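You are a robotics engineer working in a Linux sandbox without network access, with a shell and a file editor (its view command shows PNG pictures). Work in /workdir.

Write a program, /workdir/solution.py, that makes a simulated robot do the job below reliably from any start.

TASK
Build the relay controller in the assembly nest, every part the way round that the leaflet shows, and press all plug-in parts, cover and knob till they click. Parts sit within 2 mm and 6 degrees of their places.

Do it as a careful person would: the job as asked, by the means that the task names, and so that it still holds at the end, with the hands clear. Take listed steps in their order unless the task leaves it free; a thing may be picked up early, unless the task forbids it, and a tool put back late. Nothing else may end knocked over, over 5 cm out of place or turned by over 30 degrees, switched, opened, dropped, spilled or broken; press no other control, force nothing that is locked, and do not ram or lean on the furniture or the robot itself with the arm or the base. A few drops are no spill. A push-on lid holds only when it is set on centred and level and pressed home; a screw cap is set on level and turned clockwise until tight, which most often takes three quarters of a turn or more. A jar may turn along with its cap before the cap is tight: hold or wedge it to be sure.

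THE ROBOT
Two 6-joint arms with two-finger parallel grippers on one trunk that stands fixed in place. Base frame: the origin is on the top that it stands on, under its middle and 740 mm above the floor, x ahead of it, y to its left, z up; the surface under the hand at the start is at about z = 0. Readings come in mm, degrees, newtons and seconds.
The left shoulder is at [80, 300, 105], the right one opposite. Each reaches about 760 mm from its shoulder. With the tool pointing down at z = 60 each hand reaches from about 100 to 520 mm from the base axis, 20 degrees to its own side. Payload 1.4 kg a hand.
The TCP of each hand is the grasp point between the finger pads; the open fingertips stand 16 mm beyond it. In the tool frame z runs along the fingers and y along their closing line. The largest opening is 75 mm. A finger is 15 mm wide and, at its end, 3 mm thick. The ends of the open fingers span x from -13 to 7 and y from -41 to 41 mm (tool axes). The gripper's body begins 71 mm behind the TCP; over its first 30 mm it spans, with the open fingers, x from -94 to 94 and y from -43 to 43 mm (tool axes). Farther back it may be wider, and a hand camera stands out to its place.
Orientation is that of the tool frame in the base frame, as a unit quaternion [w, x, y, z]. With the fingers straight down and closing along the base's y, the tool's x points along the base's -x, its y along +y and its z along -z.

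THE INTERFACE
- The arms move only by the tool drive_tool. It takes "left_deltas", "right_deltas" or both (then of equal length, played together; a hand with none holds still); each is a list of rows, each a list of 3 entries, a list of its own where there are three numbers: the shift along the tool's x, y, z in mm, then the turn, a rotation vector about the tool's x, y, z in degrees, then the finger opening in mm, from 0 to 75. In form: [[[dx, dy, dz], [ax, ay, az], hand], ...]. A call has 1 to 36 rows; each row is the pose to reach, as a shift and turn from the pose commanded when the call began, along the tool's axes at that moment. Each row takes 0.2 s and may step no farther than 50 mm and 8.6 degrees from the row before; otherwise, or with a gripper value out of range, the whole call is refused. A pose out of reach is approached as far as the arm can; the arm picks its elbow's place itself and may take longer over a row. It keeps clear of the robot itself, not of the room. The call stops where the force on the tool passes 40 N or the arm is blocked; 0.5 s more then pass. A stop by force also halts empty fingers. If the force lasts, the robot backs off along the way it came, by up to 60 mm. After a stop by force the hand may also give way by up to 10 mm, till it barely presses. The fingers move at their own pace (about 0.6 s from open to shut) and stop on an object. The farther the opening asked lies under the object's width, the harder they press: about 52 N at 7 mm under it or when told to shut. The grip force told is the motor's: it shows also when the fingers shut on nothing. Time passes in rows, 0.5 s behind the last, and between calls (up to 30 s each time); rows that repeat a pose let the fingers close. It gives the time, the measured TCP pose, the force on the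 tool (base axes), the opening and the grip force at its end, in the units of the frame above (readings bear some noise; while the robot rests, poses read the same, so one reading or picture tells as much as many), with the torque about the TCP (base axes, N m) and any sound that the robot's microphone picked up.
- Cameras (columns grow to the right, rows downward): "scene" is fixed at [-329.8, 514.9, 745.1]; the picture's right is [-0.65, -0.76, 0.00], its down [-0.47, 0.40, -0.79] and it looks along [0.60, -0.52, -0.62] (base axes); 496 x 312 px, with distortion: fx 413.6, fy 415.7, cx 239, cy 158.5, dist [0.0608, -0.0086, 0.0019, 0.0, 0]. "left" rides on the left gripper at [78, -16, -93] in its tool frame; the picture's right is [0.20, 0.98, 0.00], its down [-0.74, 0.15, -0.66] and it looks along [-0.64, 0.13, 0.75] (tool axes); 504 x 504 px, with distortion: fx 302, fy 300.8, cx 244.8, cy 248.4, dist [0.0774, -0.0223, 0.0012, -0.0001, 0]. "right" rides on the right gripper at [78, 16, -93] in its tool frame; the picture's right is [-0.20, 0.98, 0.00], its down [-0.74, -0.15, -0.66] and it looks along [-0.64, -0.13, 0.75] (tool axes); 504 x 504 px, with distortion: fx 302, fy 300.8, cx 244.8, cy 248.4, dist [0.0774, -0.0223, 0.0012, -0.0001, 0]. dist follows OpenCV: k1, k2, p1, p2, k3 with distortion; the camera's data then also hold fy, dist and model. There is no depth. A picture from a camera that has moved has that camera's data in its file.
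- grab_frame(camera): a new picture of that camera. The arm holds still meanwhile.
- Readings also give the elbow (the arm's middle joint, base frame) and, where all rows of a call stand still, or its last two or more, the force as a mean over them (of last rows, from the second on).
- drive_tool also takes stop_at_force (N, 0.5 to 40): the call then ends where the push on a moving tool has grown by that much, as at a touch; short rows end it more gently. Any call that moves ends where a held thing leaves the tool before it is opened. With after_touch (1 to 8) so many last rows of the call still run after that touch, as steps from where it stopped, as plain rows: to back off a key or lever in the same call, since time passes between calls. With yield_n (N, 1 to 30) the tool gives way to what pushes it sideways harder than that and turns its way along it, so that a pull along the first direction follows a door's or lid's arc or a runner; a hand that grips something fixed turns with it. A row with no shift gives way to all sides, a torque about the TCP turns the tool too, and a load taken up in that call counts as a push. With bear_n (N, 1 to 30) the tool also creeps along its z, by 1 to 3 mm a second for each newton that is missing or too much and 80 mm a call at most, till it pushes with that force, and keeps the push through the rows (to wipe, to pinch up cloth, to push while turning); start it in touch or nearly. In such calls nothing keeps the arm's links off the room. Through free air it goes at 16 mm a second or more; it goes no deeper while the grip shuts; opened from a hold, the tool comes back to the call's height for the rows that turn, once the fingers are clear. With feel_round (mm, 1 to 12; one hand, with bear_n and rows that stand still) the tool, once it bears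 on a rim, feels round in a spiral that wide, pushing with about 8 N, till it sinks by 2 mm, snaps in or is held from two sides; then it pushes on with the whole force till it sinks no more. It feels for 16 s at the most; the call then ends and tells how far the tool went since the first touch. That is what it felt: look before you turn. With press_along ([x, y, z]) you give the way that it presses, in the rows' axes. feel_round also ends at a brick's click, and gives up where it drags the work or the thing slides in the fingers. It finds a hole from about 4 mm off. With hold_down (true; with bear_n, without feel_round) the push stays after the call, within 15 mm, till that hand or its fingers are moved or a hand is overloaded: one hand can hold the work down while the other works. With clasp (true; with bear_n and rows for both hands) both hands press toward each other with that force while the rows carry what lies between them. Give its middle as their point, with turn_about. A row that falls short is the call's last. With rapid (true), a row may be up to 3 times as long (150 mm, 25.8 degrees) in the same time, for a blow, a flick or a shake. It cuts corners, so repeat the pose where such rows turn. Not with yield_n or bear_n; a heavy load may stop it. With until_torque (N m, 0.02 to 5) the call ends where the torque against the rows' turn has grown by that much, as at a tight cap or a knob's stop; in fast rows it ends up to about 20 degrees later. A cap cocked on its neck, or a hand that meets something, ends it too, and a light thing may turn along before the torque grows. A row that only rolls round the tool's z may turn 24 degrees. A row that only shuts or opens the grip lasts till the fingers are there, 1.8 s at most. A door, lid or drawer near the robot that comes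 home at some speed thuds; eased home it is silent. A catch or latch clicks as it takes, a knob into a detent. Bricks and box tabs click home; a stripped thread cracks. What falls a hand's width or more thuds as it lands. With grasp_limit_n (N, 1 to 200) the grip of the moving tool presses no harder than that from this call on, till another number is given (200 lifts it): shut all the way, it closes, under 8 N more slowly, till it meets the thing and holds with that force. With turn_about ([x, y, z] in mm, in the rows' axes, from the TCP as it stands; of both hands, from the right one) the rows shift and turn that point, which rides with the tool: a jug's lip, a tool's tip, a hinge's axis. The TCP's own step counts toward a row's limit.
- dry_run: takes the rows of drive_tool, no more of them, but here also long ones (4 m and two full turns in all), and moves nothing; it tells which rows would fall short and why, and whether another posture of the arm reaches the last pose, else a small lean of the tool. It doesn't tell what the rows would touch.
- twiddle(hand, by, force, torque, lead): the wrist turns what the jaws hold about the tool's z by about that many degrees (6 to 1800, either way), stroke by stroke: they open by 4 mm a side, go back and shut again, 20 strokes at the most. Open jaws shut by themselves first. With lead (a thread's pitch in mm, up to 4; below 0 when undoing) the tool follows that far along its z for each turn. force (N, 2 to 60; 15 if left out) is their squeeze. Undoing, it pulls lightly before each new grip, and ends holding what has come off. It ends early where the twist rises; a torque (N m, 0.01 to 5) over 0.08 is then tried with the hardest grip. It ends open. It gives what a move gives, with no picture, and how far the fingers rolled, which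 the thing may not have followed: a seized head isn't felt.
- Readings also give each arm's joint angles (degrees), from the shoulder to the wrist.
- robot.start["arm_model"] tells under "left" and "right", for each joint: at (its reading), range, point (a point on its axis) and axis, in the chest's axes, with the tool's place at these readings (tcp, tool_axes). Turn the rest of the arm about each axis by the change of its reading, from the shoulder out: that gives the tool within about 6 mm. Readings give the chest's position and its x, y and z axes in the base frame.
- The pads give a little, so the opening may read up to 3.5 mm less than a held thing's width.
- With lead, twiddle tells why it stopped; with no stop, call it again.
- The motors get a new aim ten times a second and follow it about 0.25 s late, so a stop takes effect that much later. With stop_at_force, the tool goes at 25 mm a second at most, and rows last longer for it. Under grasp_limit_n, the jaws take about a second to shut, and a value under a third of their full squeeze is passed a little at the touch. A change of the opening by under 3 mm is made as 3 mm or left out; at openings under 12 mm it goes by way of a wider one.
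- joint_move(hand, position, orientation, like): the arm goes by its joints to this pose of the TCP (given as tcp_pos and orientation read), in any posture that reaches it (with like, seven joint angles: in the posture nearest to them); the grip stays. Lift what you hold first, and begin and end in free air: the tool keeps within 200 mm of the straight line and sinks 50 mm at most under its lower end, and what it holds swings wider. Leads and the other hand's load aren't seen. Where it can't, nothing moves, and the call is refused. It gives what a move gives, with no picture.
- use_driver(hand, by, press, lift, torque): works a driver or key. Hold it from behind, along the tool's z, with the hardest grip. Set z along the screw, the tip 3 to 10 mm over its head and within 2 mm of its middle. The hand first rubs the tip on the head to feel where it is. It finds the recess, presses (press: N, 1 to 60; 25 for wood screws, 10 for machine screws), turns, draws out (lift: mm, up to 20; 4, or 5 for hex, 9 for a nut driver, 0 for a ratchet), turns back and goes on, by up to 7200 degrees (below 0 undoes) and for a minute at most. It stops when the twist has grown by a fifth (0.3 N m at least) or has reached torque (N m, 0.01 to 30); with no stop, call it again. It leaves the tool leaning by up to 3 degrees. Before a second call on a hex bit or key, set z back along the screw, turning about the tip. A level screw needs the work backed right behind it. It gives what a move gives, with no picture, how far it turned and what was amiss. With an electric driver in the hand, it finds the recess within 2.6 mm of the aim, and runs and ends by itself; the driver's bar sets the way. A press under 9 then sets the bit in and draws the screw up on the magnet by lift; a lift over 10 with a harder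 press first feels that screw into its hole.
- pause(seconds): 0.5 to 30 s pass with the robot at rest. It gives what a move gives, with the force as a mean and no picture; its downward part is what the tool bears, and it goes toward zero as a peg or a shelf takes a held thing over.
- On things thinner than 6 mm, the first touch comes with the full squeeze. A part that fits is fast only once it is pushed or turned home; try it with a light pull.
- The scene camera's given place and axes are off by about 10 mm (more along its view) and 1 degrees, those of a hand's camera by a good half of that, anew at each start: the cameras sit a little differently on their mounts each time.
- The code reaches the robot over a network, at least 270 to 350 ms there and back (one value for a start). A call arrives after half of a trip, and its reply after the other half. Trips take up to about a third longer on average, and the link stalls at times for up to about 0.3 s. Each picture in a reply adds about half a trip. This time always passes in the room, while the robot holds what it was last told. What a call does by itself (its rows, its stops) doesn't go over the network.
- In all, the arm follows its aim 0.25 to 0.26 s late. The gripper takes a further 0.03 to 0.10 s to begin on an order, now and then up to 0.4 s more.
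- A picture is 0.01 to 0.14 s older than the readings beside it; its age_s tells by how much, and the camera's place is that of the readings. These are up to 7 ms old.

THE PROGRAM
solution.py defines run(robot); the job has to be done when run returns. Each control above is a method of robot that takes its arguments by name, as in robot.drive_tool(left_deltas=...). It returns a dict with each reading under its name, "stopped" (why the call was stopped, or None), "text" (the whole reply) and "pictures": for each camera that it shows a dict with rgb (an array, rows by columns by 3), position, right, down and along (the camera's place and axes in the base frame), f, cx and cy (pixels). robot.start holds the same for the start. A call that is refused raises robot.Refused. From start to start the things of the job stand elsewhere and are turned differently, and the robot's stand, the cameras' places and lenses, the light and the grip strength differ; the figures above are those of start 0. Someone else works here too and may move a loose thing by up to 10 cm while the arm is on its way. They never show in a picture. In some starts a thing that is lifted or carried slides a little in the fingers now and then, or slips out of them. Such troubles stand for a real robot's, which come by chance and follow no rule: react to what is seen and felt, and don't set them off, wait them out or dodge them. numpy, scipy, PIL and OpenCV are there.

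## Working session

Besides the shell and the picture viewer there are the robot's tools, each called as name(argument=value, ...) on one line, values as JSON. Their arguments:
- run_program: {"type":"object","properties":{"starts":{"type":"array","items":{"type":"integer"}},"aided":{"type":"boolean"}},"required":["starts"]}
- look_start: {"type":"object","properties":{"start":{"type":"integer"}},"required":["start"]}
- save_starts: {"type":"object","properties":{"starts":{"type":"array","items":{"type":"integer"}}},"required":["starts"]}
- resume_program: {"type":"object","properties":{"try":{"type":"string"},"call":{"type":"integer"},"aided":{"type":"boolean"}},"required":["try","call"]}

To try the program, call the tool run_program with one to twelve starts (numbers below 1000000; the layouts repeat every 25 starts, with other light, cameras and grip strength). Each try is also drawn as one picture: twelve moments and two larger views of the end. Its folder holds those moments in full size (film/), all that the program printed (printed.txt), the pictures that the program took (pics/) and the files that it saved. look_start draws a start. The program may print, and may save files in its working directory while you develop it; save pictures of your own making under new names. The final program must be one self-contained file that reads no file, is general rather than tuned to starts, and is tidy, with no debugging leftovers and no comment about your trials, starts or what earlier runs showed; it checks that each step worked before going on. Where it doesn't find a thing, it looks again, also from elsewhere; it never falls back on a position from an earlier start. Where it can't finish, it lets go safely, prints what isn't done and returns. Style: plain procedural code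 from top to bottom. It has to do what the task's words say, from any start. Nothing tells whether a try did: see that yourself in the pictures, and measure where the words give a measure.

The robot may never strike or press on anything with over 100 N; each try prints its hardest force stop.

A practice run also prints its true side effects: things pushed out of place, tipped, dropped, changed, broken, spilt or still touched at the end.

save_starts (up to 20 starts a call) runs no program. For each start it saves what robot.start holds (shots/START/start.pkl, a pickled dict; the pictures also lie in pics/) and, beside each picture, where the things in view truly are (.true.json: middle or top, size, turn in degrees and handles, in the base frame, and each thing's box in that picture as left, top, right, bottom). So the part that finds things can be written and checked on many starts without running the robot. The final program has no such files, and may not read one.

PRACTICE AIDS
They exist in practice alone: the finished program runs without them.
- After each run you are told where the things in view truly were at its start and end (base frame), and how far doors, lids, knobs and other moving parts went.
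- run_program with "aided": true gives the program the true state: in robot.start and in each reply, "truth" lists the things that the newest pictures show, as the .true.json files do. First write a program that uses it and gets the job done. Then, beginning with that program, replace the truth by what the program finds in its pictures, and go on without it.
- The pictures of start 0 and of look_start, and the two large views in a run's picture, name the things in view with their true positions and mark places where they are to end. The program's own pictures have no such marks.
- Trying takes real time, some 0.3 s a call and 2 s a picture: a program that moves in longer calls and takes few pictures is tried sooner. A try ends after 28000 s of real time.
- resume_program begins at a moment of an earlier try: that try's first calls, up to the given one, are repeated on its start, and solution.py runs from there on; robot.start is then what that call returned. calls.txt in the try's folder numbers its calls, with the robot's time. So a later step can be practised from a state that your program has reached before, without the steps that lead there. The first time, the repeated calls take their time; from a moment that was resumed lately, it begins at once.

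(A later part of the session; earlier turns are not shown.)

View /workdir/v/b.png

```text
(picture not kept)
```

View /workdir/runs/039_start859/film.png

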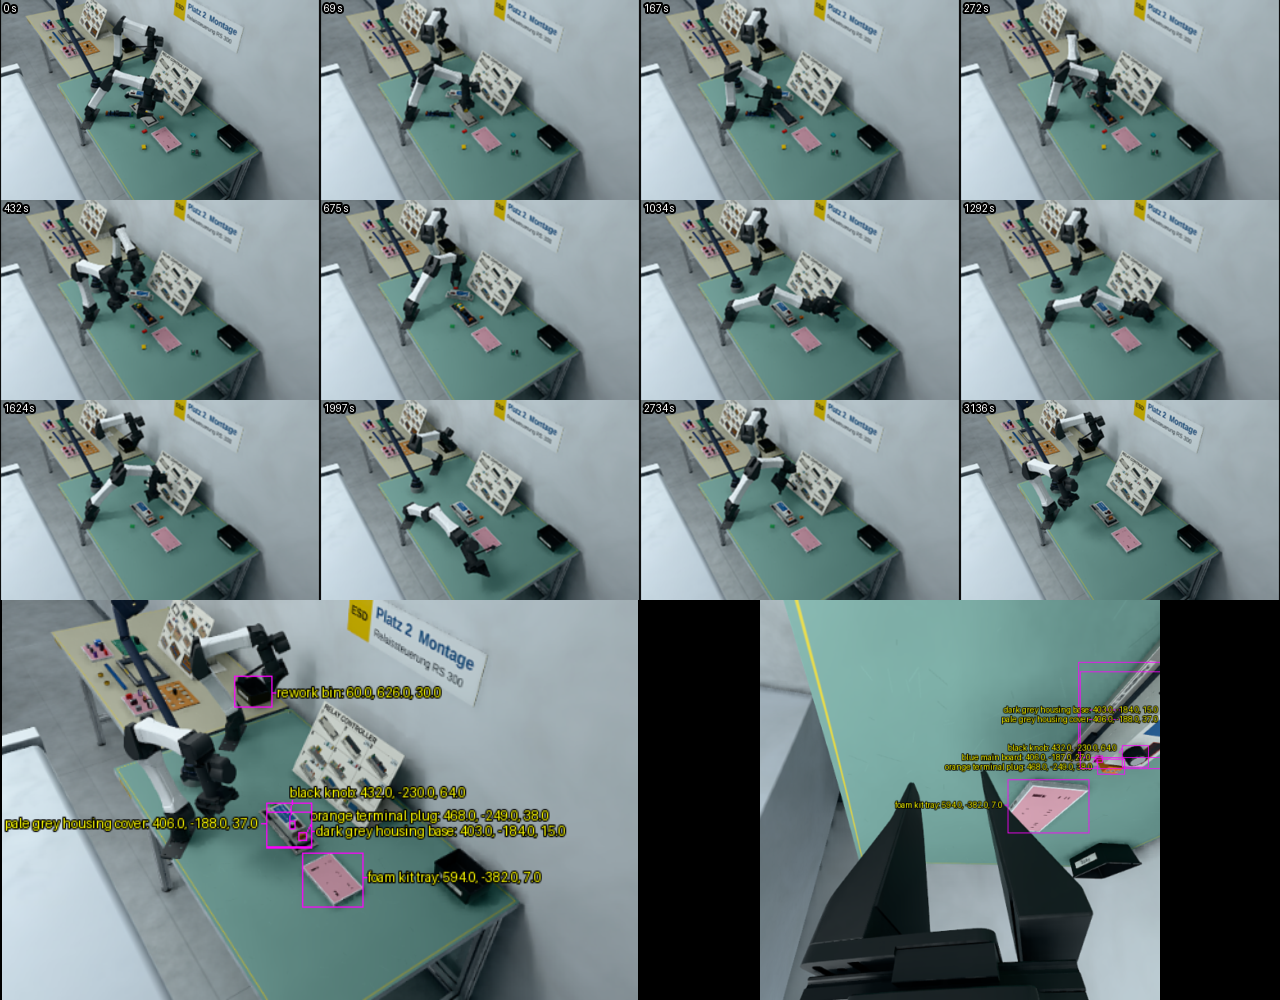

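```bash
cd /workdir; cat src/80_planning.py src/85_handling.py
```

```text
# ---------------------------------------------------------------- planning grasps
# A grasp is a dict: the tool's pose in the thing's frame, the width between the jaws, and a cost.

def pinches(aims, closing, width, angles, cost=0):
    """Grasps that put the pads on some points, close along x (0) or y (1) and lean by some angles from the top."""
    return [dict(tool=shift(*aim) @ yawed(90 - 90 * closing) @ pitched(angle) @ yawed(flip) @ DOWN @ shift(z=-11), width=width,
                 cost=cost + 0.3 * np.hypot(*aim[:2]) + 4 * any(aim[:2])) for aim in aims for angle in angles for flip in (0, 180)]


def end_pinches(spots, height, angles, cost):
    """Grasps from a thing's top to its foot at some spots, from the -y side at an angle of zero."""
    return [dict(grasp, tool=shift(*spot, height / 2) @ hinge(0, np.pi / 2) @ grasp["tool"])
            for spot in spots for grasp in pinches([(0, 0, 0)], 1, height, angles, cost)]


def toppler_grasps(kind):
    """Grasps of the top, with which the part can be built in, then of the middle and of the foot, then from top to foot."""
    half, top = SHAPES[kind]["half"], SHAPES[kind]["corners"][-1, 2]
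    grasps = pinches([(x, 0, top - 3.5) for x in (0, -2.5, 2.5)], 1, 2 * half[1], range(-36, 37, 9))
    grasps += pinches([(0, 0, top - 1.5)], 1, 2 * half[1], range(-36, 37, 9), 10)
    grasps += pinches([(0, 0, top - 3.5)], 0, 2 * half[0], range(-36, 37, 9), 25)
    grasps += [grasp for closing in (1, 0) for z, cost in [(top - 11, 0), (0.4 * top - 3.8, 3)]
               for grasp in pinches([(0, 0, z)], closing, 2 * half[closing], range(0, 360, 15), cost + 25 * (1 - closing))]
    return grasps + end_pinches([(0, 10 if kind == "fuse" else 6.5)], top, range(0, 360, 15), 80)


LEANS, ROUND = range(-60, 61, 10), range(0, 360, 10)
GRASPS = {kind: toppler_grasps(kind) for kind in TOPPLERS}
GRASPS.update(
    base=pinches([(x, 0, 7.5) for x in (0, -35, 35, -70, 70, -93, 93)], 1, 56, LEANS),
    board=pinches([(14.4, 0, 18)], 1, 27.4, LEANS) + pinches([(-88, 0, 11)], 1, 32, LEANS) + pinches([(88, 0, 11)], 1, 25, LEANS),
    cover=pinches([(x, 0, z) for x, z in ((0, 25), (-35, 25), (35, 25), (-64, 29), (64, 29), (-94, 8), (94, 8))], 1, 56, LEANS)
    + pinches([(x, 0, 7) for x in (-35, 35)], 1, 56, range(150, 211, 10))
    + [grasp for y, angles in ((-20, range(-30, 31, 10)), (20, range(150, 211, 10)))
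       for grasp in end_pinches([(-25, y), (0, y), (25, y)], 38.3, angles, 30)],
    display=pinches([(0, 0, 9.5)], 1, 44, ROUND) + pinches([(0, 0, 9.5), (0, -14, 9.5), (0, 14, 11)], 0, 40, ROUND, 10),
    knob=[dict(grasp, tool=yawed(yaw) @ grasp["tool"]) for yaw in range(0, 180, 20) for grasp in pinches([(0, 0, 10)], 1, 19.5, ROUND)])
HOVER = 32
KEEP_FREE = make_bulk([box(130, 50, (0, 50))], 500)


def lean_of(T):
    """Degrees by which the tool leans from straight down."""
    return np.degrees(np.arccos(np.clip(-T[2, 2], -1, 1)))


def strain(hand, T, gap, table, ways, lenient=False):
    """How awkward it is for the tool to be at T and at some poses on its way there; None where it can't be."""
    if lean_of(T) > 66:
        return None
    postures = [joints_for(hand, P, 3 - 1.5 * lenient) for P in [T] + ways]
    if any(q is None for q in postures):
        return None
    room = min(leeway(gripper_bulks(hand, P, gap), table, 4) for P in [T] + ways)
    links, gripper = link_bulks(true_chain(hand, postures[0])), gripper_bulks(hand, T, gap)
    if (room < 0.9 - lenient or leeway(links[2:], table) < 5 or leeway(gripper, table_of(links[:2])) < 8
            or leeway(gripper + links, table_of([(PILLARS[OTHER[hand]], np.eye(4))])) < 15):
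        return None
    as_read = gripper_bulks(hand, chain(hand, postures[0])[-1], gap)
    crowding = 20 - leeway(as_read, table_of([(FIXTURES, np.eye(4))]), 20)
    fumbles = sum(who == hand and max(apart(T, tried)) < 14 for who, tried in NOW["fumbles"])
    return 0.6 * lean_of(T) + 2 * max(0, 15 - min(map(spare, postures))) + 3 * (4 - room) + 4 * crowding + 15 * fumbles


def ways_to_take(thing, T, hands=tuple(SIDE)):
    """The ways in which a thing at T can be taken, the best first: grasps with their hand and opening."""
    table, own = surroundings([thing]), table_of([(SHAPES[thing["kind"]]["bulk"], np.eye(4))])
    ways = []
    for grasp, hand in itertools.product(GRASPS[thing["kind"]], hands):
        tool = T @ grasp["tool"]
        if lean_of(tool) > 66 or joints_for(hand, tool @ shift(z=-2), 2) is None:
            continue
        for back, extra in [(0, 13), (2, 13), (0, 7), (2, 7), (3.5, 10)]:
            local = grasp["tool"] @ shift(z=-back)
            if leeway(gripper_bulks(hand, T @ local, grasp["width"] + extra)[:4], table, 2) > 0.9:
                cost = strain(hand, T @ local, grasp["width"] + extra, table, [T @ local @ shift(z=-HOVER), raised(T @ local, 25)])
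                if cost is not None and leeway(gripper_bulks(hand, local, grasp["width"] + 2), own) > 0.2:
                    ways.append(dict(grasp, tool=local, hand=hand, opening=grasp["width"] + extra,
                                     cost=grasp["cost"] + cost + 2 * back + 13 - extra + NOW["chance"].uniform(0, NOW["doubt"])))
                break
    return sorted(ways, key=lambda way: way["cost"])


def way_held(hand):
    thing = NOW["held"][hand]
    return dict(hand=hand, tool=inverse(thing["grip"]), width=thing["width"], cost=0, held=True)


def placing_strain(thing, way, T, height):
    """The strain of lowering a thing that is held in some way to T, from some height, and of letting go of it there."""
    tool = T @ way["tool"]
    return strain(way["hand"], tool, way["width"] + 6, surroundings([thing]), [raised(tool, height), tool @ shift(z=-20)], "held" in way)


def seating_strain(thing, way, seat, height):
    """The strain of building a thing in, or None if it can't be built in as it is held."""
    tool, pads, lenient = seat @ way["tool"], moved(way["tool"], np.array([0, 0, 11])), "held" in way
    stretched = distance_from_shoulder(seat[:3, 3], [way["hand"]]) > 480 + NOW["doubt"]
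    if stretched or lean_of(tool) > 38 + 8 * lenient or np.hypot(*pads[:2]) > 37 + 8 * lenient:
        return None
    table, gripper = surroundings([thing]), gripper_bulks(way["hand"], tool, way["width"] - 3)
    room, body_room = leeway(gripper[:4], table, 6), leeway(gripper[4:], table, 20)
    cost = placing_strain(thing, way, seat, height) if room > 1.8 - 0.8 * lenient and body_room > 8 - 5 * lenient else None
    sight = np.linspace(raised(seat, 8)[:, 3], (tool @ camera_seat(way["hand"]))[:, 3], 40)[3:]
    hidden = (table @ sight.T).max(1).min() < 2.5
    return cost if cost is None else cost + 8 * (6 - room) + 2 * (20 - body_room) + 15 * hidden


MEETING_PLACES = [(290, 0, 190), (240, 0, 220), (300, 70, 170), (300, -70, 170), (340, 0, 240)]


def meeting(thing, giving, taking):
    """Where a thing can pass from one hand to the other, or None."""
    giver, taker = giving["hand"], taking["hand"]
    for back in (0, 12, HOVER):
        if leeway(gripper_bulks(taker, taking["tool"] @ shift(z=-back), taking["width"] + 10),
                  table_of(gripper_bulks(giver, giving["tool"], giving["width"])), 6) < (2.5 if "held" in giving else 4):
            return None
    options = []
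    for place, stance in itertools.product(MEETING_PLACES, STANCES):
        T = pose(stance[:3, :3] @ taking["tool"][:3, :3].T, place)
        if lean_of(T @ giving["tool"]) < 105:
            postures = [unchain(giver, T @ giving["tool"]), unchain(taker, T @ taking["tool"])]
            if all(q is not None and spare(q) > 6 for q in postures):
                options.append((-min(25, *map(spare, postures)) + 0.01 * stride(postures[0], PARKINGS[0]), len(options), T))
    table = surroundings([thing], 20)
    for _, _, T in sorted(options)[:25]:
        postures = [(way["hand"], joints_for(way["hand"], T @ way["tool"] @ shift(z=-back), 4))
                    for way in (giving, taking) for back in (0, HOVER + 5)]
        if all(q is not None and arm_leeways(hand, q, table).min() > 20 for hand, q in postures):
            links = [link_bulks(true_chain(hand, q)) for hand, q in postures[::2]]
            if min(leeway(links[k], table_of(arm_bulks(*postures[2 - 2 * k]))) for k in (0, 1)) > 25:
                return T
    return None


def plan_carry(thing, ways, seat, height):
    """One of some ways to hold a thing that gets it into its seat, and where and how to pass it on if that is needed."""
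    direct = [(way["cost"] + 2 * cost, k, cost) for k, way in enumerate(ways)
              for cost in [seating_strain(thing, way, seat, height)] if cost is not None]
    _, best, least = min(direct, default=(0, None, np.inf))
    if is_upset(thing) and not (direct and NOW["held"]) and least > 35:
        from_top = [grasp for grasp in GRASPS[thing["kind"]] if lean_of(grasp["tool"]) < 38][:72]
        takers = [dict(grasp, hand=hand, opening=grasp["width"] + 10) for grasp in from_top for hand in SIDE]
        takers = [dict(way, cost=way["cost"] + cost + NOW["chance"].uniform(0, NOW["doubt"] / 2))
                  for way in takers for cost in [seating_strain(thing, way, seat, height)] if cost is not None and cost < least - 25]
        pairs = [(giving, taking) for giving in ways for taking in takers if giving["hand"] != taking["hand"] and giving["cost"] < 75]
        for giving, taking in sorted(pairs, key=lambda pair: pair[0]["cost"] + 2 * pair[1]["cost"])[:400]:
            place = meeting(thing, giving, taking)
            if place is not None:
                return giving, place, taking
    return (ways[best], None, None) if direct else None


def free_places(thing, rest):
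    """Poses in which a thing could rest on the mat, clear of the nest and of everything else; the handiest first."""
    shape, nest = SHAPES[thing["kind"]], NOW["things"]["nest"]["pose"]
    table = np.vstack([surroundings([thing], -100), table_of([(KEEP_FREE, nest)])])
    places = []
    for x, y, yaw in NOW["chance"].uniform((170, -450, 0), (560, 450, 360), (2500 if thing["kind"] in LARGE else 700, 3)):
        T = shift(x, y) @ yawed(yaw) @ shift(*-moved(rest, shape["middle"])[:2]) @ rest
        room = leeway([(shape["bulk"], T)], table, 50)
        if room > 14 and (np.abs(moved(inverse(nest) @ T, shape["middle"])[:2] + (0, 55)) < (450, 185)).all():
            places.append((abs(x - 330) + 0.6 * abs(y) - 5 * room, len(places), T))
    return [T for _, _, T in sorted(places)]


def plan_move(thing, ways, seat, height):
    """One of some ways to hold a thing and a free place to lay it: one from which it can go to its seat, if possible."""
    moves, rests = [], RESTS[thing["kind"]][:6 if thing["kind"] in TOPPLERS else 1]
    for T in free_places(thing, min(rests, key=lambda rest: lean_of(rest @ ways[0]["tool"]) - 30 * abs(rest[2, 0]))):
        if len(moves) < 30 and sum(apart(T, tried)[0] < 70 for _, tried in moves) < 3:
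            move = next(((way, raised(T, drop)) for drop in (0, 2.5, 5) for way in ways
                         if placing_strain(thing, way, raised(T, drop), 25) is not None), None)
            if move and plan_carry(thing, ways_to_take(thing, T), seat, height):
                return move
            moves += [move] if move else []
    return min(moves, key=lambda move: abs(move[1][1, 3]), default=None)


def plan_release(thing, way):
    """The way that a thing is held in, and a free place to set it down on an edge, as near upright as it can be if it can stand."""
    turns = [pitched(lean) @ DOWN @ inverse(way["tool"]) for lean in (0, -34, 34, -42, 42)] + [pose(thing["pose"][:3, :3])]
    for turn in sorted(turns, key=lambda turn: -turn[2, 2] * (thing["kind"] not in TOPPLERS)):
        lowest = min((turn @ way["tool"] @ (0, 0, 18, 1))[2], (turn @ SHAPES[thing["kind"]]["bulk"]["skin"])[2].min())
        for T in free_places(thing, raised(turn, 1.5 - lowest)):
            if placing_strain(thing, way, T, 25) is not None:
                return way, T
    return None


def top_of(thing):
    """The spot on a thing to press on."""
    shape, T = SHAPES[thing["kind"]], thing["pose"]
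    spot = {"board": (14.4, 0, 26.3), "display": (0, 11, 20.3)}.get(thing["kind"]) if T[2, 2] > 0.9 else None
    return moved(T, np.array(spot)) if spot else np.append(middle_of(thing)[:2], moved(T, shape["dots"][:, :3])[:, 2].max())


def plan_touch(thing, spot, step, leans, sink=0):
    """The best hand and tool pose that put the shut fingertips on a spot of a thing and can then sink and go some step, or None."""
    table, own = surroundings([thing]), table_of([(SHAPES[thing["kind"]]["bulk"], thing["pose"])])
    options = []
    for hand, lean, bearing, roll in itertools.product(SIDE, leans, (0, -20, 20, -50, 50, -90, 90, 180), range(0, 360, 30)):
        heading = np.degrees(np.arctan2(spot[1] - 300 * SIDE[hand], spot[0] - 60))
        T = shift(*spot) @ yawed(heading + bearing) @ pitched(-lean) @ yawed(roll) @ DOWN @ shift(z=-16)
        q = unchain(hand, T)
        if q is not None and spare(q) > -3:
            options.append((0.5 * lean + 2 * max(0, 15 - spare(q)) + NOW["chance"].uniform(0, 1 + NOW["doubt"]), hand, T))
    for _, hand, T in sorted(options, key=lambda option: option[0]):
        tools = [raised(T, 3 - sink), raised(T, 20), shift(*step) @ raised(T, 3 - sink)]
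        postures = [joints_for(hand, tool, 1) for tool in tools]
        gripper = gripper_bulks(hand, raised(T, 7), 0)
        tips, rest = leeway(gripper[0:4:2], own), leeway(gripper[1:4:2] + gripper[4:], own)
        if 0 < tips < rest - 1.5 and all(q is not None and arm_leeways(hand, q, table, 5, 0).min() > 3 for q in postures):
            return hand, T
    return None


def plan_drag(thing):
    """A hand, a pose of its shut fingertips at a thing, and a step that drags the thing toward the open mat; or None.

    The fingers hook behind the thing. If they don't reach that far, they press on its top near the rear edge and go only
    a short way, as they creep forward there and would tip it.
    """
    shape, T, table = SHAPES[thing["kind"]], thing["pose"], surroundings([thing], -100)
    room, steps = leeways([(shape["bulk"], T)], table, 6), []
    for angle, length in itertools.product(np.radians(range(0, 360, 20)), (35, 70)):
        step = length * np.array([np.cos(angle), np.sin(angle), 0])
        if all((leeways([(shape["bulk"], shift(*step * part) @ T)], table, 6) > room - 1).all() for part in (0.25, 0.5, 0.75, 1)):
            goal = middle_of(thing) + step
            far, back = distance_from_shoulder(goal), moved(inverse(NOW["things"]["nest"]["pose"]), goal)[1]
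            cost = max(far - 350, 250 - far, 0) + 0.7 * max(back - 100, 0) - leeway([(shape["bulk"], shift(*step) @ T)], table, 70)
            steps.append((cost + NOW["chance"].uniform(0, NOW["doubt"]), step))
    spots = [top_of(thing) + along * T[:3, 0] for along in ((0, -40, 40) if thing["kind"] == "cover" else (0,))]
    spot, own = min(spots, key=distance_from_shoulder), table_of([(shape["bulk"], T)])
    for share, beyond, sink in ((1, 6, 8), (1, -5, 0), (0, 0, 0)):
        for _, step in sorted(steps, key=lambda option: option[0])[:8]:
            rear = next(k for k in range(300) if (own @ np.append(spot - k * unit(step) - (0, 0, 4), 1)).max(1).min() > 0)
            trail = share * rear + beyond
            step = step if sink else unit(step) * min(np.linalg.norm(step), trail + rear / 2 + 10)
            touch = plan_touch(thing, spot - trail * unit(step), step, (0, 15, 30, 42, 50, 56, 62, 68, 75), sink)
            if touch:
                say("   hook", beyond, rear)
                return *touch, step
    return None
# ---------------------------------------------------------------- handling

FINGERTIPS = np.array([(0, 0, 16.0)])


def follow_hands():
    for hand, thing in NOW["held"].items():
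        thing["pose"] = tool_pose(hand) @ thing["grip"]


def sight_again(thing, picture, spread=(2.5, 2.5, 1.5, 1, 1, 2)):
    """A thing's pose as one picture shows it; the known pose if something stands in the way of the view."""
    follow_hands()
    T, quality, sightings = fit(views_of(thing["name"], [picture]), SHAPES[thing["kind"]], thing["pose"], spread, (7, 4, 2.5, 1.4, 0.8))
    say("   sight q %.2f" % quality, [s["sought"] for s in sightings])
    if sum(s["sought"] for s in sightings) < 15:
        return thing["pose"]
    if quality < 0.35:
        raise Trouble(f"the {thing['name']} isn't where it was")
    return T


def sight_held(hand, pictures=()):
    """Learns how a thing sits between the fingers, even if it has slid: from some pictures, or from a new one of that hand.

    Tells whether the thing was seen there.
    """
    pictures = pictures or [snap(hand)]
    thing, pads = held_by(hand), tool_pose(hand) @ shift(z=10)
    follow_hands()
    shape, views, fits, stereo = SHAPES[thing["kind"]], views_of(thing["name"], pictures), [], len(pictures) > 1
    firm = (2, 2, 2, 1, 1.5, 1) if stereo else (2, 0.6, 2, 0.7, 0.5, 0.7)
    line = unit(middle_of(thing) - views[0][1][:3, 3])
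    starts = [thing["pose"], thing["pose"], tool_pose(hand) @ thing["first grip"]]
    starts += [shift(*depth * line) @ thing["pose"] for depth in (-4, 4, -8, 8) if stereo]
    starts += [pads @ twist(NOW["chance"].normal(size=6) * (4, 0, 4, 0, 0.15, 0)) @ inverse(pads) @ starts[k % 3] for k in range(9)]
    for attempt, start in enumerate(starts):
        T, quality, sightings = fit(views, shape, start, (3, firm[1], 3, 2, 5, 2) if attempt else firm,
                                    (7, 4, 2.5, 1.4, 0.8), pads, (0.25, 2.5, 0.3))
        doubt = bool(attempt) + (apart(T, thing["pose"])[1] / (10 if stereo else 4)) ** 2
        colours = gain(views, shape, T)[0] if thing["kind"] in TOPPLERS else 0
        fits.append((colours + edge_merit(sightings) - min(shape["radius"], 30) * doubt, T, quality, sightings))
        if attempt and least_share(fits[0][3]) > 0.66:
            break
    _, T, quality, sightings = max(fits, key=lambda result: result[0])
    say("   held q %.2f" % quality, [round(float(s["found"] / s["sought"]), 2) for s in sightings], np.round(untwist(inverse(pads) @ T @ inverse(thing["pose"]) @ pads) * [1, 1, 1, 57, 57, 57], 1), len(fits))
    if quality > 0.3:
        thing.update(pose=T, grip=inverse(tool_pose(hand)) @ T)
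    return quality > 0.3


def check_held(hand, pictures=()):
    if not sight_held(hand, pictures):
        raise Trouble(f"the {NOW['held'][hand]['name']} doesn't sit between the fingers as it should")


def sunk(thing, T):
    """Where a thing would first touch something if it sank straight down from T."""
    table = surroundings([thing])
    while leeway([(SHAPES[thing["kind"]]["bulk"], T)], table) > 0.5:
        T = raised(T, -1)
    return T


def slid(thing, gap):
    """The grip on a thing that has slid toward the fingertips till what is left between them is no wider than a gap."""
    dots = moved(thing["grip"], SHAPES[thing["kind"]]["dots"][:, :3])
    for distance in range(60):
        between = dots[(dots[:, 2] + distance < 16) & (np.abs(dots[:, 0] + 3) < 10), 1]
        if len(between) and np.ptp(between) < gap + 3.5:
            return shift(0, -(between.min() + between.max()) / 2, distance) @ thing["grip"]
    return thing["grip"]


def held_by(hand):
    """The thing that a hand holds.

    If it has slipped out, it is thought to lie below the hand. If the fingers have caught it by a thinner part, it is still held.
    """
    thing, gap = NOW["held"][hand], NOW["gap"][hand]
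    if gap < 2:
        T = tool_pose(hand) @ thing["grip"]
        del NOW["held"][hand]
        record(thing["name"], sunk(thing, T if T[2, 2] > 0.9 else shift(*T[:3, 3]) @ RESTS[thing["kind"]][0]))
        raise Trouble(f"the {thing['name']} slipped out of the fingers")
    if gap < thing["width"] - 6:
        grip = slid(thing, gap)
        thing.update({"grip": grip, "first grip": grip, "width": gap})
        raise Trouble(f"the {thing['name']} has slid and hangs by a thinner part")
    return thing


def reach(hand, T, opening=None):
    """Goes through free air to a tool pose."""
    q = joints_for(hand, T, 0)
    if q is None:
        raise Trouble(f"the {hand} arm can't reach that far")
    if stride(q, NOW["joints"][hand]) > 40:
        travel(hand, q, opening)
    else:
        glide(hand, T, opening=opening)


def close_on(thing, way):
    """Brings the open fingers round a thing, by sight, and closes them; gives its pose in the tool frame."""
    hand, T = way["hand"], thing["pose"]
    for _ in range(3):
        reach(hand, T @ way["tool"] @ shift(z=-HOVER), way["opening"])
        T = sight_again(thing, snap(hand), (4, 4, 4, 0.7, 0.7, 0.7) if "grip" in thing else (2.5, 2.5, 1, 0.7, 0.7, 1.5))
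        off = untwist(inverse(tool_pose(hand) @ shift(z=HOVER)) @ T @ way["tool"])
        say("   hover", np.round(off * [1, 1, 1, 57, 57, 57], 1))
        if np.linalg.norm(off[:2]) < 7:
            break
    tool = T @ way["tool"]
    settle(hand, tool @ shift(z=-19), FINGERTIPS, 1.8, tool[:3, 2])
    for short in (0, 3.5):
        glide(hand, tool @ shift(z=-short), 7)
        if 2 < apart(tool @ shift(z=-short), tool_pose(hand))[0] < 6:
            glide(hand, tool @ shift(z=-short))
        off = untwist(inverse(tool) @ tool_pose(hand))
        if off[2] < -6 or abs(off[0]) > 4.5:
            break
        set_jaws(hand, 0, grasp_limit_n=45)
        say("   closed", np.round(off * [1, 1, 1, 57, 57, 57], 1), NOW["gap"][hand], way["width"])
        if -4 < NOW["gap"][hand] - way["width"] < 1:
            return shift(-off[0], 0, -off[2]) @ inverse(way["tool"])
        if "grip" not in thing:
            break
        set_jaws(hand, way["opening"])
    NOW["fumbles"].append((hand, tool))
    draw_back(hand, way["opening"], HOVER)
    raise Trouble(f"the fingers missed the {thing['name']}")


def draw_back(hand, opening, distance):
    set_jaws(hand, opening)
    glide(hand, tool_pose(hand) @ shift(z=-distance))


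def take(thing, way):
    """Picks a thing up."""
    hand = way["hand"]
    grip = close_on(thing, way)
    NOW["held"][hand] = record(thing["name"], thing["pose"])
    NOW["held"][hand].update({"grip": grip, "first grip": grip, "width": way["width"]})
    glide(hand, raised(tool_pose(hand), 25))
    check_held(hand)


def pass_on(giver, place, taking):
    """Passes the held thing to the other hand."""
    thing = held_by(giver)
    reach(giver, place @ inverse(thing["grip"]))
    check_held(giver)
    grip = close_on(thing, taking)
    opening = thing["width"] + 12
    thing.update({"grip": grip, "first grip": grip, "width": taking["width"]})
    NOW["held"] = {taking["hand"]: thing}
    draw_back(giver, opening, HOVER)
    check_held(taking["hand"])


def let_go(hand, T):
    """Opens the fingers and draws them back; the thing is thought to stay at T."""
    thing = NOW["held"].pop(hand)
    placed = record(thing["name"], T)
    draw_back(hand, thing["width"] + 7, 20)
    return placed


def lay_down(hand, T):
    reach(hand, raised(T, 25) @ inverse(held_by(hand)["grip"]))
    sight_held(hand)
    glide(hand, raised(T, -1) @ inverse(held_by(hand)["grip"]), 6)
    let_go(hand, T)


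def drag(thing, hand, T, step):
    """Presses on a thing with the shut fingertips and pulls it along."""
    reach(hand, raised(T, 20), 0)
    seen = sight_again(thing, snap(hand))
    T = shift(*(seen - thing["pose"])[:3] @ np.append(SHAPES[thing["kind"]]["middle"], 1)) @ T
    settle(hand, raised(T, 9), FINGERTIPS, 2)
    glide(hand, T, 4)
    rows = line_rows(hand, shift(*step) @ tool_pose(hand), 5)
    rows = [(rows[0], force) for force in (2, 4, 6, 8)] + [(q, 8) for q in rows] + [(rows[-1], force) for force in (8, 5, 2, 0)]
    send({hand: [q + force * bend(hand, q, FINGERTIPS[0]) for q, force in rows]})
    record(thing["name"], shift(*0.7 * step) @ thing["pose"])
    glide(hand, tool_pose(hand) @ shift(z=-20) @ shift(*inverse(T)[:3, 2] * 15))
```

```bash
cd /workdir; cat src/90_job.py; cat dev/span.py; python dev/span.py 039_start859 960 1750 30
```

```text
# ---------------------------------------------------------------- the job

# For each part: its seat in the nest's frame; the heights above the seat at which it is lined up, the last one a little
# above where it would be stopped if it missed; and the height below which it must have found its way in.
SEATS = {"base": (shift(z=8), (18, 10.5), 5),
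         "board": (shift(z=14), (19, 10.5), 5),
         "yellow relay": (shift(RELAY_XS[0], 0, 16), (16, 9), 5),
         "teal relay": (shift(RELAY_XS[1], 0, 16), (16, 9), 5),
         "second yellow relay": (shift(RELAY_XS[2], 0, 16), (16, 9), 5),
         "fuse": (shift(FUSE_X, 0, 16.3), (16, 9), 4.8),
         "display": (shift(48, 0, 29.5), (17, 9.5), 5.3),
         "cover": (shift(z=16.7), (58, 22, 14), 5),
         "knob": (shift(48, -12, 56), (17, 10), 5.5),
         "orange plug": (shift(88, 0, 23.8), (18, 11), 6.7),
         "green plug": (shift(-88, 0, 23.8) @ yawed(180), (18, 11), 6.7)}
LAID_IN = ("base", "board")
ATTEMPTS = 10
PECKS = 10
SPOTS = np.mgrid[-10:11, -10:11].reshape(2, -1).T * 0.35


def is_built(name):
    return name in NOW["things"] and NOW["things"][name]["built"]


def seat_of(name):
    """Where a part belongs, going by the part that takes it if that is built in."""
    holder = "base" if name in ("base", "board", "cover") else "board"
    if name == holder or not is_built(holder):
        return NOW["things"]["nest"]["pose"] @ SEATS[name][0]
    return NOW["things"][holder]["pose"] @ inverse(SEATS[holder][0]) @ SEATS[name][0]


def register(name, pictures):
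    """Fits the assembly and the held part to some pictures at once; gives what each picture showed of the held part.

    Unknown are five twists about the named part's seat: of each arm, of the housing in the nest, of the board in the
    housing, and of the part in the fingers.
    """
    things, seat, holder = NOW["things"], twist(untwist(seat_of(name))), next(iter(NOW["held"]), None)
    housing = [part for part in ("base", "cover") if is_built(part)]
    bodies = [(["nest"], (0, 0, 0, 0, 0), (0.3, 0.7, 0.1)), (housing, (0, 0, 1, 0, 0), (0.3, 0.7, 0.1)),
              ([part for part in PARTS if is_built(part) and part not in housing], (0, 0, 1, 1, 0), (0.2, 0.7, 0.1)),
              ([name] * bool(holder), (holder == "left", holder == "right", 0, 0, 1), (0.2, 1.2 if name in LARGE else 2.5, 0.2))]
    bodies = [(names, np.array(signs), play, joined([(SHAPES[kind_of(each)], inverse(things[names[0]]["pose"]) @ things[each]["pose"])
                                                     for each in names])) for names, signs, play in bodies if names]
    unsure = [min(1, 0.15 + 0.5 * (hand == holder) + stride(NOW["joints"][hand], NOW["registered"].get(hand, 0)) / 100) for hand in SIDE]
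    pads = adjoint(inverse(seat) @ tool_pose(holder or "left") @ shift(z=10))
    state, offsets = np.zeros(30), {}
    for width in (7, 4, 2.5, 1.4, 0.8):
        slide = np.diag(variances([0.4, 0.4, 0.02, 0.02, 0.02, 0.12])) * (1 if width < 3 else 0.02)
        doubts = block_diag(*[np.diag(variances([2.5, 2.5, 2, 0.5, 0.5, 0.6])) * share ** 2 for share in unsure], slide, slide,
                            pads @ np.diag(variances([2, 1, 2, 1, 1.5, 1])) @ pads.T)
        follow_hands()
        terms = []
        for picture, (names, signs, play, shape) in itertools.product(pictures, bodies):
            view, before = (picture["hand"], names[0]), offsets.get((picture["hand"], names[0]), np.zeros(6))
            term = edge_term(views_of(names, [picture])[0], shape, seat @ twist(before), inverse(seat) @ things[names[0]]["pose"],
                             width, play, signs - np.eye(5)[list(SIDE).index(picture["hand"])])
            terms += [dict(term, view=view, before=before)] if term else []
        step = best_step(terms, np.linalg.inv(doubts), state, width)
        state, offsets = state + step, {term["view"]: term["offset"] for term in terms}
        for k, hand in enumerate(SIDE):
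            learnt = NOW["learnt"][hand]
            learnt[STAND] = untwist(seat @ twist(step[6 * k:][:6]) @ inverse(seat) @ twist(learnt[STAND]))
        for names, signs, _, _ in bodies:
            for each in names:
                things[each]["pose"] = seat @ twist(signs @ step.reshape(5, 6)) @ inverse(seat) @ things[each]["pose"]
        if holder:
            things[name]["grip"] = inverse(tool_pose(holder)) @ things[name]["pose"]
    NOW["registered"] = {picture["hand"]: picture["joints"] for picture in pictures}
    sightings = [sighting_of(term) for term in terms]
    fixed = [s for s in sightings if not holder or s["view"][1] != name]
    say("   reg", " ".join("%s.%s %d/%d" % (s["view"][0][0], s["view"][1][:5], s["found"], s["sought"]) for s in sightings), *[np.round(v, 1) for v in state.reshape(5, 6)[:, :3]])
    if share_found(fixed) < 0.35 or sum(s["found"] for s in fixed) < 50:
        raise Trouble(f"the seat of the {name} isn't where it was")
    return [s for s in sightings if holder and s["view"][1] == name]


def post_watch(hand, name, elsewhere=False):
    """Puts the free hand's camera where it sees a part's seat from the side, as one camera can't judge depth."""
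    seat, grip = seat_of(name), NOW["held"][hand]["grip"]
    postures = [NOW["joints"][hand], joints_for(hand, seat @ inverse(grip), -2)]
    own = unit((seat @ inverse(grip) @ camera_seat(hand) - seat)[:3, 3])
    former = unit((tool_pose(OTHER[hand]) @ camera_seat(OTHER[hand]) - seat)[:3, 3]) * elsewhere
    avoid = [bulk for q in postures if q is not None for bulk in arm_bulks(hand, q)]
    shape = SHAPES[kind_of(name)]
    built = [(SHAPES[t["kind"]]["bulk"], t["pose"]) for t in NOW["things"].values() if t["built"]]
    screens = table_of(arm_bulks(hand, postures[0])[:4] + built + [(FLOOR, np.eye(4))])
    corners = moved(raised(seat, SEATS[name][1][-1]), shape["middle"] + 0.8 * np.array(box(*shape["half"])))

    def dislike(toward):
        lines = corners[:, None] + np.arange(3, 60, 4)[:, None] * toward
        hidden = ((screens[..., :3] @ lines.reshape(-1, 3).T + screens[..., 3:]).max(1).min(0) < 0).reshape(8, -1).any(1).mean()
        return (500 / np.linalg.norm(np.cross(toward, own)) + 300 * abs(toward @ seat[:3, 0]) + 400 * abs(toward[2] - 0.55)
                + 900 * hidden + 3000 * max(0, toward @ former - 0.8))

    go_to_one(viewpoints([OTHER[hand]], seat[:3, 3], 190, dislike, avoid), 0)


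def watch(hand, name):
    """Learns from both cameras where the held part is; gives how far the corners of its underside are from their places."""
    held_by(hand)
    pictures = [snap(hand), snap(OTHER[hand])]
    telling = 1 if name in LARGE else 2
    if least_share(register(name, pictures)[:telling]) < 0.55:
        check_held(hand, pictures[:telling])
        register(name, pictures)
    thing, seat = NOW["held"][hand], seat_of(name)
    say("   watch", np.round(untwist(inverse(seat) @ thing["pose"]) * [1, 1, 1, 57, 57, 57], 1))
    underside = SHAPES[thing["kind"]]["corners"][::2] * (name != "knob")
    return moved(inverse(seat) @ thing["pose"], underside) - underside


def ways_to_hold(thing):
    return [way_held(hand) for hand in NOW["held"]] or ways_to_take(thing, thing["pose"])


def put_aside(thing):
    """Lays a part on a free place, from which it can be built in; if the fingers can't get round it, drags it a little."""
    name, ways = thing["name"], ways_to_hold(thing)
    move = ways and plan_move(thing, ways[:12], seat_of(name), SEATS[name][1][0])
    if ways and not move and (NOW["held"] or is_upset(thing) and thing["kind"] not in TOPPLERS):
        move = plan_release(thing, min(ways, key=lambda way: lean_of(way["tool"]) + way["cost"] / 4))
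    pull = not move and not NOW["held"] and plan_drag(thing)
    say("move", name, move and (move[0]["hand"], move[0].get("cost"), move[1][:3, 3]), pull and (pull[0], lean_of(pull[1]), pull[2]))
    if pull:
        drag(thing, *pull)
    elif move:
        if not NOW["held"]:
            take(thing, move[0])
        lay_down(move[0]["hand"], move[1])
    else:
        raise Trouble(f"the {name} can't be moved")


def clear_nest():
    """Moves the parts that lie on the nest or against it."""
    nest = NOW["things"]["nest"]
    for _ in range(6):
        picture = look_at(middle_of(nest), 260)
        if picture is None:
            break
        refresh(picture)
        gather(PARTS, [picture])
        zone = table_of([(KEEP_FREE, nest["pose"])])

        def in_the_way(name):
            return leeway([(SHAPES[kind_of(name)]["bulk"], NOW["things"][name]["pose"])], zone) < 0

        names = [name for name in PARTS[1:] if name in NOW["things"] and in_the_way(name)]
        if not names:
            return
        for name in NOW["chance"].permutation(names).tolist() if NOW["doubt"] else names:
            thing = locate(name)
            if in_the_way(name):
                put_aside(thing)
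    raise Trouble("the nest can't be cleared")


def fetch(name):
    """Gets a part into a hand that can build it in, by way of the other hand or of another place if need be; gives that hand."""
    for _ in range(10):
        thing = NOW["things"][name] if NOW["held"] else locate(name)
        way, place, taking = plan_carry(thing, ways_to_hold(thing), seat_of(name), SEATS[name][1][0]) or (None, None, None)
        say("carry", name, way and (way["hand"], round(way["cost"])), taking and round(taking["cost"]))
        if way is None:
            put_aside(thing)
        elif not NOW["held"]:
            mark("plan " + name)
            take(thing, way)
        elif taking:
            pass_on(way["hand"], place, taking)
        else:
            return way["hand"]
    raise Trouble(f"the {name} can't be brought to its seat")


def likeliest_spot(missed):
    """Where beside its seat a part will most likely go in, if it didn't at some spots."""
    def nearness(spots):
        return np.exp(-((SPOTS[:, None] - np.reshape(spots, (-1, 2))) ** 2).sum(2) / 1.3)

    odds = np.exp(-np.linalg.norm(SPOTS, axis=1) / (0.55 + NOW["doubt"] / 30)) * (1 - 0.8 * nearness(missed)).prod(1)
    return SPOTS[(nearness(SPOTS) @ odds).argmax()]


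def insert(hand, name):
    """Sets the held part down on its seat, here and there till it sinks in; then presses it home and lets go of it."""
    thing, (_, heights, entered) = held_by(hand), SEATS[name]
    underside, missed, drift = SHAPES[thing["kind"]]["corners"][::2], [], np.zeros(2)

    def tool_at(*offset):
        return seat_of(name) @ shift(*offset) @ inverse(thing["grip"])

    reach(hand, tool_at(0, 0, heights[0]))
    for peck in range(PECKS):
        if peck in (0, 5):
            post_watch(hand, name, elsewhere=peck > 0)
            missed.clear()
        aim = likeliest_spot(missed) - drift
        for height in heights[-1 if peck else 0:]:
            watch(hand, name)
            settle(hand, tool_at(*aim, height), moved(thing["grip"], underside), 0.9 if height == heights[-1] else 2.5)
        say("aim", aim)
        mark("lined " + name)
        glide(hand, tool_at(*aim, -1.5), 3)
        off = watch(hand, name)
        missed.append(off[:, :2].mean(0))
        drift += ((missed[-1] - aim).clip(-3, 3) - drift) / (peck + 2.5)
        for step, forces in enumerate([[8]] if name in LAID_IN else [[22], [28, 32]]):
            if not NOW["clicks"] and (off[:, 2].max() < entered or step == 0 and np.abs(missed[-1]).max() < 3):
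                push(hand, moved(thing["grip"], np.zeros(3)), forces)
                off = off if NOW["clicks"] else watch(hand, name)
        if NOW["clicks"] or np.abs(off[:, :2]).max() < 3 and off[:, 2].max() < (3 if name in LAID_IN else entered - 1):
            mark("final " + name)
            let_go(hand, seat_of(name))["built"] = True
            return
        glide(hand, raised(tool_pose(hand), heights[-1] + 1 - off[:, 2].max()), 4)
    glide(hand, raised(tool_pose(hand), heights[0] - heights[-1]))
    raise Trouble(f"the {name} doesn't go in")


def press_home(name):
    """Presses on a part in its seat with the shut fingertips."""
    thing = NOW["things"][name]
    touch = plan_touch(thing, top_of(thing), (0, 0, 0), (0, 12, 24))
    if touch is None:
        raise Trouble(f"the {name} can't be pressed")
    hand, T = touch
    reach(hand, raised(T, 20), 0)
    register(name, [snap(hand)])
    settle(hand, raised(T, 8), FINGERTIPS, 1.5)
    glide(hand, T, 4)
    push(hand, FINGERTIPS[0], [22, 28, 32])
    glide(hand, raised(T, 20))


def build_in(name):
    """Gets a part into its seat; tells whether it is now built in for good. One that won't click is taken out next time."""
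    if not is_built(name):
        if name == "base":
            clear_nest()
        hand = fetch(name)
        mark("held " + name)
        NOW["clicks"] = 0
        insert(hand, name)
    if name in LAID_IN:
        return True
    for _ in range(2):
        if not NOW["clicks"]:
            press_home(name)
    NOW["things"][name]["built"] = NOW["clicks"] > 0
    return NOW["clicks"] > 0


def free_hands():
    """Lays aside what is still held."""
    for hand in list(NOW["held"]):
        set_jaws(hand, 0)
        put_aside(held_by(hand))


def park():
    """Takes both hands clear of the work."""
    for hand in SIDE:
        if not go_to_one([(hand, q) for q in PARKINGS]):
            glide(hand, raised(tool_pose(hand), 30))
            raise NoWay(f"there is no clear way for the {hand} arm")


def assemble(name):
    """Builds one part in, again and again if need be, and less and less in the same way; tells whether it worked."""
    for attempt in range(ATTEMPTS):
        try:
            NOW["doubt"] = min(12 * attempt, 40)
            calibrate()
            free_hands()
            if attempt % 3 == 2:
                park()
            if build_in(name):
                mark("built " + name)
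                return True
        except (Trouble, NOW["robot"].Refused) as trouble:
            print(f"Attempt {attempt + 1} at the {name} failed: {trouble}")
            say("TROUBLE", trouble)
            mark("trouble " + name)
    return False


def sits_in_nest():
    """Looks whether the finished controller still sits down between the nest's stops."""
    nest, cover = NOW["things"]["nest"], NOW["things"]["cover"]
    try:
        picture = look_at(middle_of(cover), 250, lambda toward: 300 * abs(toward[2] - 0.75))
        return picture is not None and apart(sight_again(nest, picture) @ SEATS["cover"][0], sight_again(cover, picture))[0] < 5
    except (Trouble, NOW["robot"].Refused):
        return False


def withdraw():
    """Lets go of what is still held, if need be right where it is, and parks the arms."""
    for attempt in range(6):
        try:
            for hand, thing in list(NOW["held"].items()) if attempt > 2 else []:
                T = sunk(thing, tool_pose(hand) @ thing["grip"])
                if attempt == 3:
                    glide(hand, T @ inverse(thing["grip"]))
                let_go(hand, T)
            free_hands()
            return park()
        except (Trouble, NOW["robot"].Refused) as trouble:
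            print(f"Withdrawing: {trouble}")


def run(robot):
    begin(robot)
    left = list(PARTS)
    if survey():
        while left and assemble(left[0]):
            left.pop(0)
    if left:
        print("Not built in: " + ", ".join(left))
    elif sits_in_nest():
        print("The relay controller is built.")
    else:
        print("All parts are built in, but the controller isn't seen to sit down in the nest.")
    withdraw()
import glob, os, sys
import numpy as np
from PIL import Image, ImageDraw
def span(d,t0,t1,size=250,most=28):
    calls=[l.split() for l in open(d+'/calls.txt') if l[0].isdigit()]
    grabs=[float(c[1]) for c in calls if c[3]=='grab_frame']
    fs=sorted(glob.glob(d+'/pics/*.png'),key=lambda f:int(os.path.basename(f).split('_')[0]))
    fs=fs[len(fs)-len(grabs):]
    sel=[(t,f) for t,f in zip(grabs,fs) if t0<t<t1]
    sel=[sel[i] for i in sorted(set(np.linspace(0,len(sel)-1,most).round().astype(int)))]
    tiles=[]
    for t,f in sel:
        im=Image.open(f).convert('RGB').resize((size,size)); ImageDraw.Draw(im).text((3,3),f'{d[-3:]} {t:.0f} {os.path.basename(f)}',fill=(255,0,0)); tiles.append(np.array(im))
    return tiles
def save(tiles,n=7):
    while len(tiles)%n: tiles.append(np.zeros_like(tiles[0]))
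    Image.fromarray(np.vstack([np.hstack(tiles[i:i+n]) for i in range(0,len(tiles),n)])).save('v/a.png')
if __name__=='__main__':
    a=sys.argv[1:]; save([t for i in range(0,len(a),4) for t in span('runs/'+a[i],float(a[i+1]),float(a[i+2]),most=int(a[i+3]))])
```

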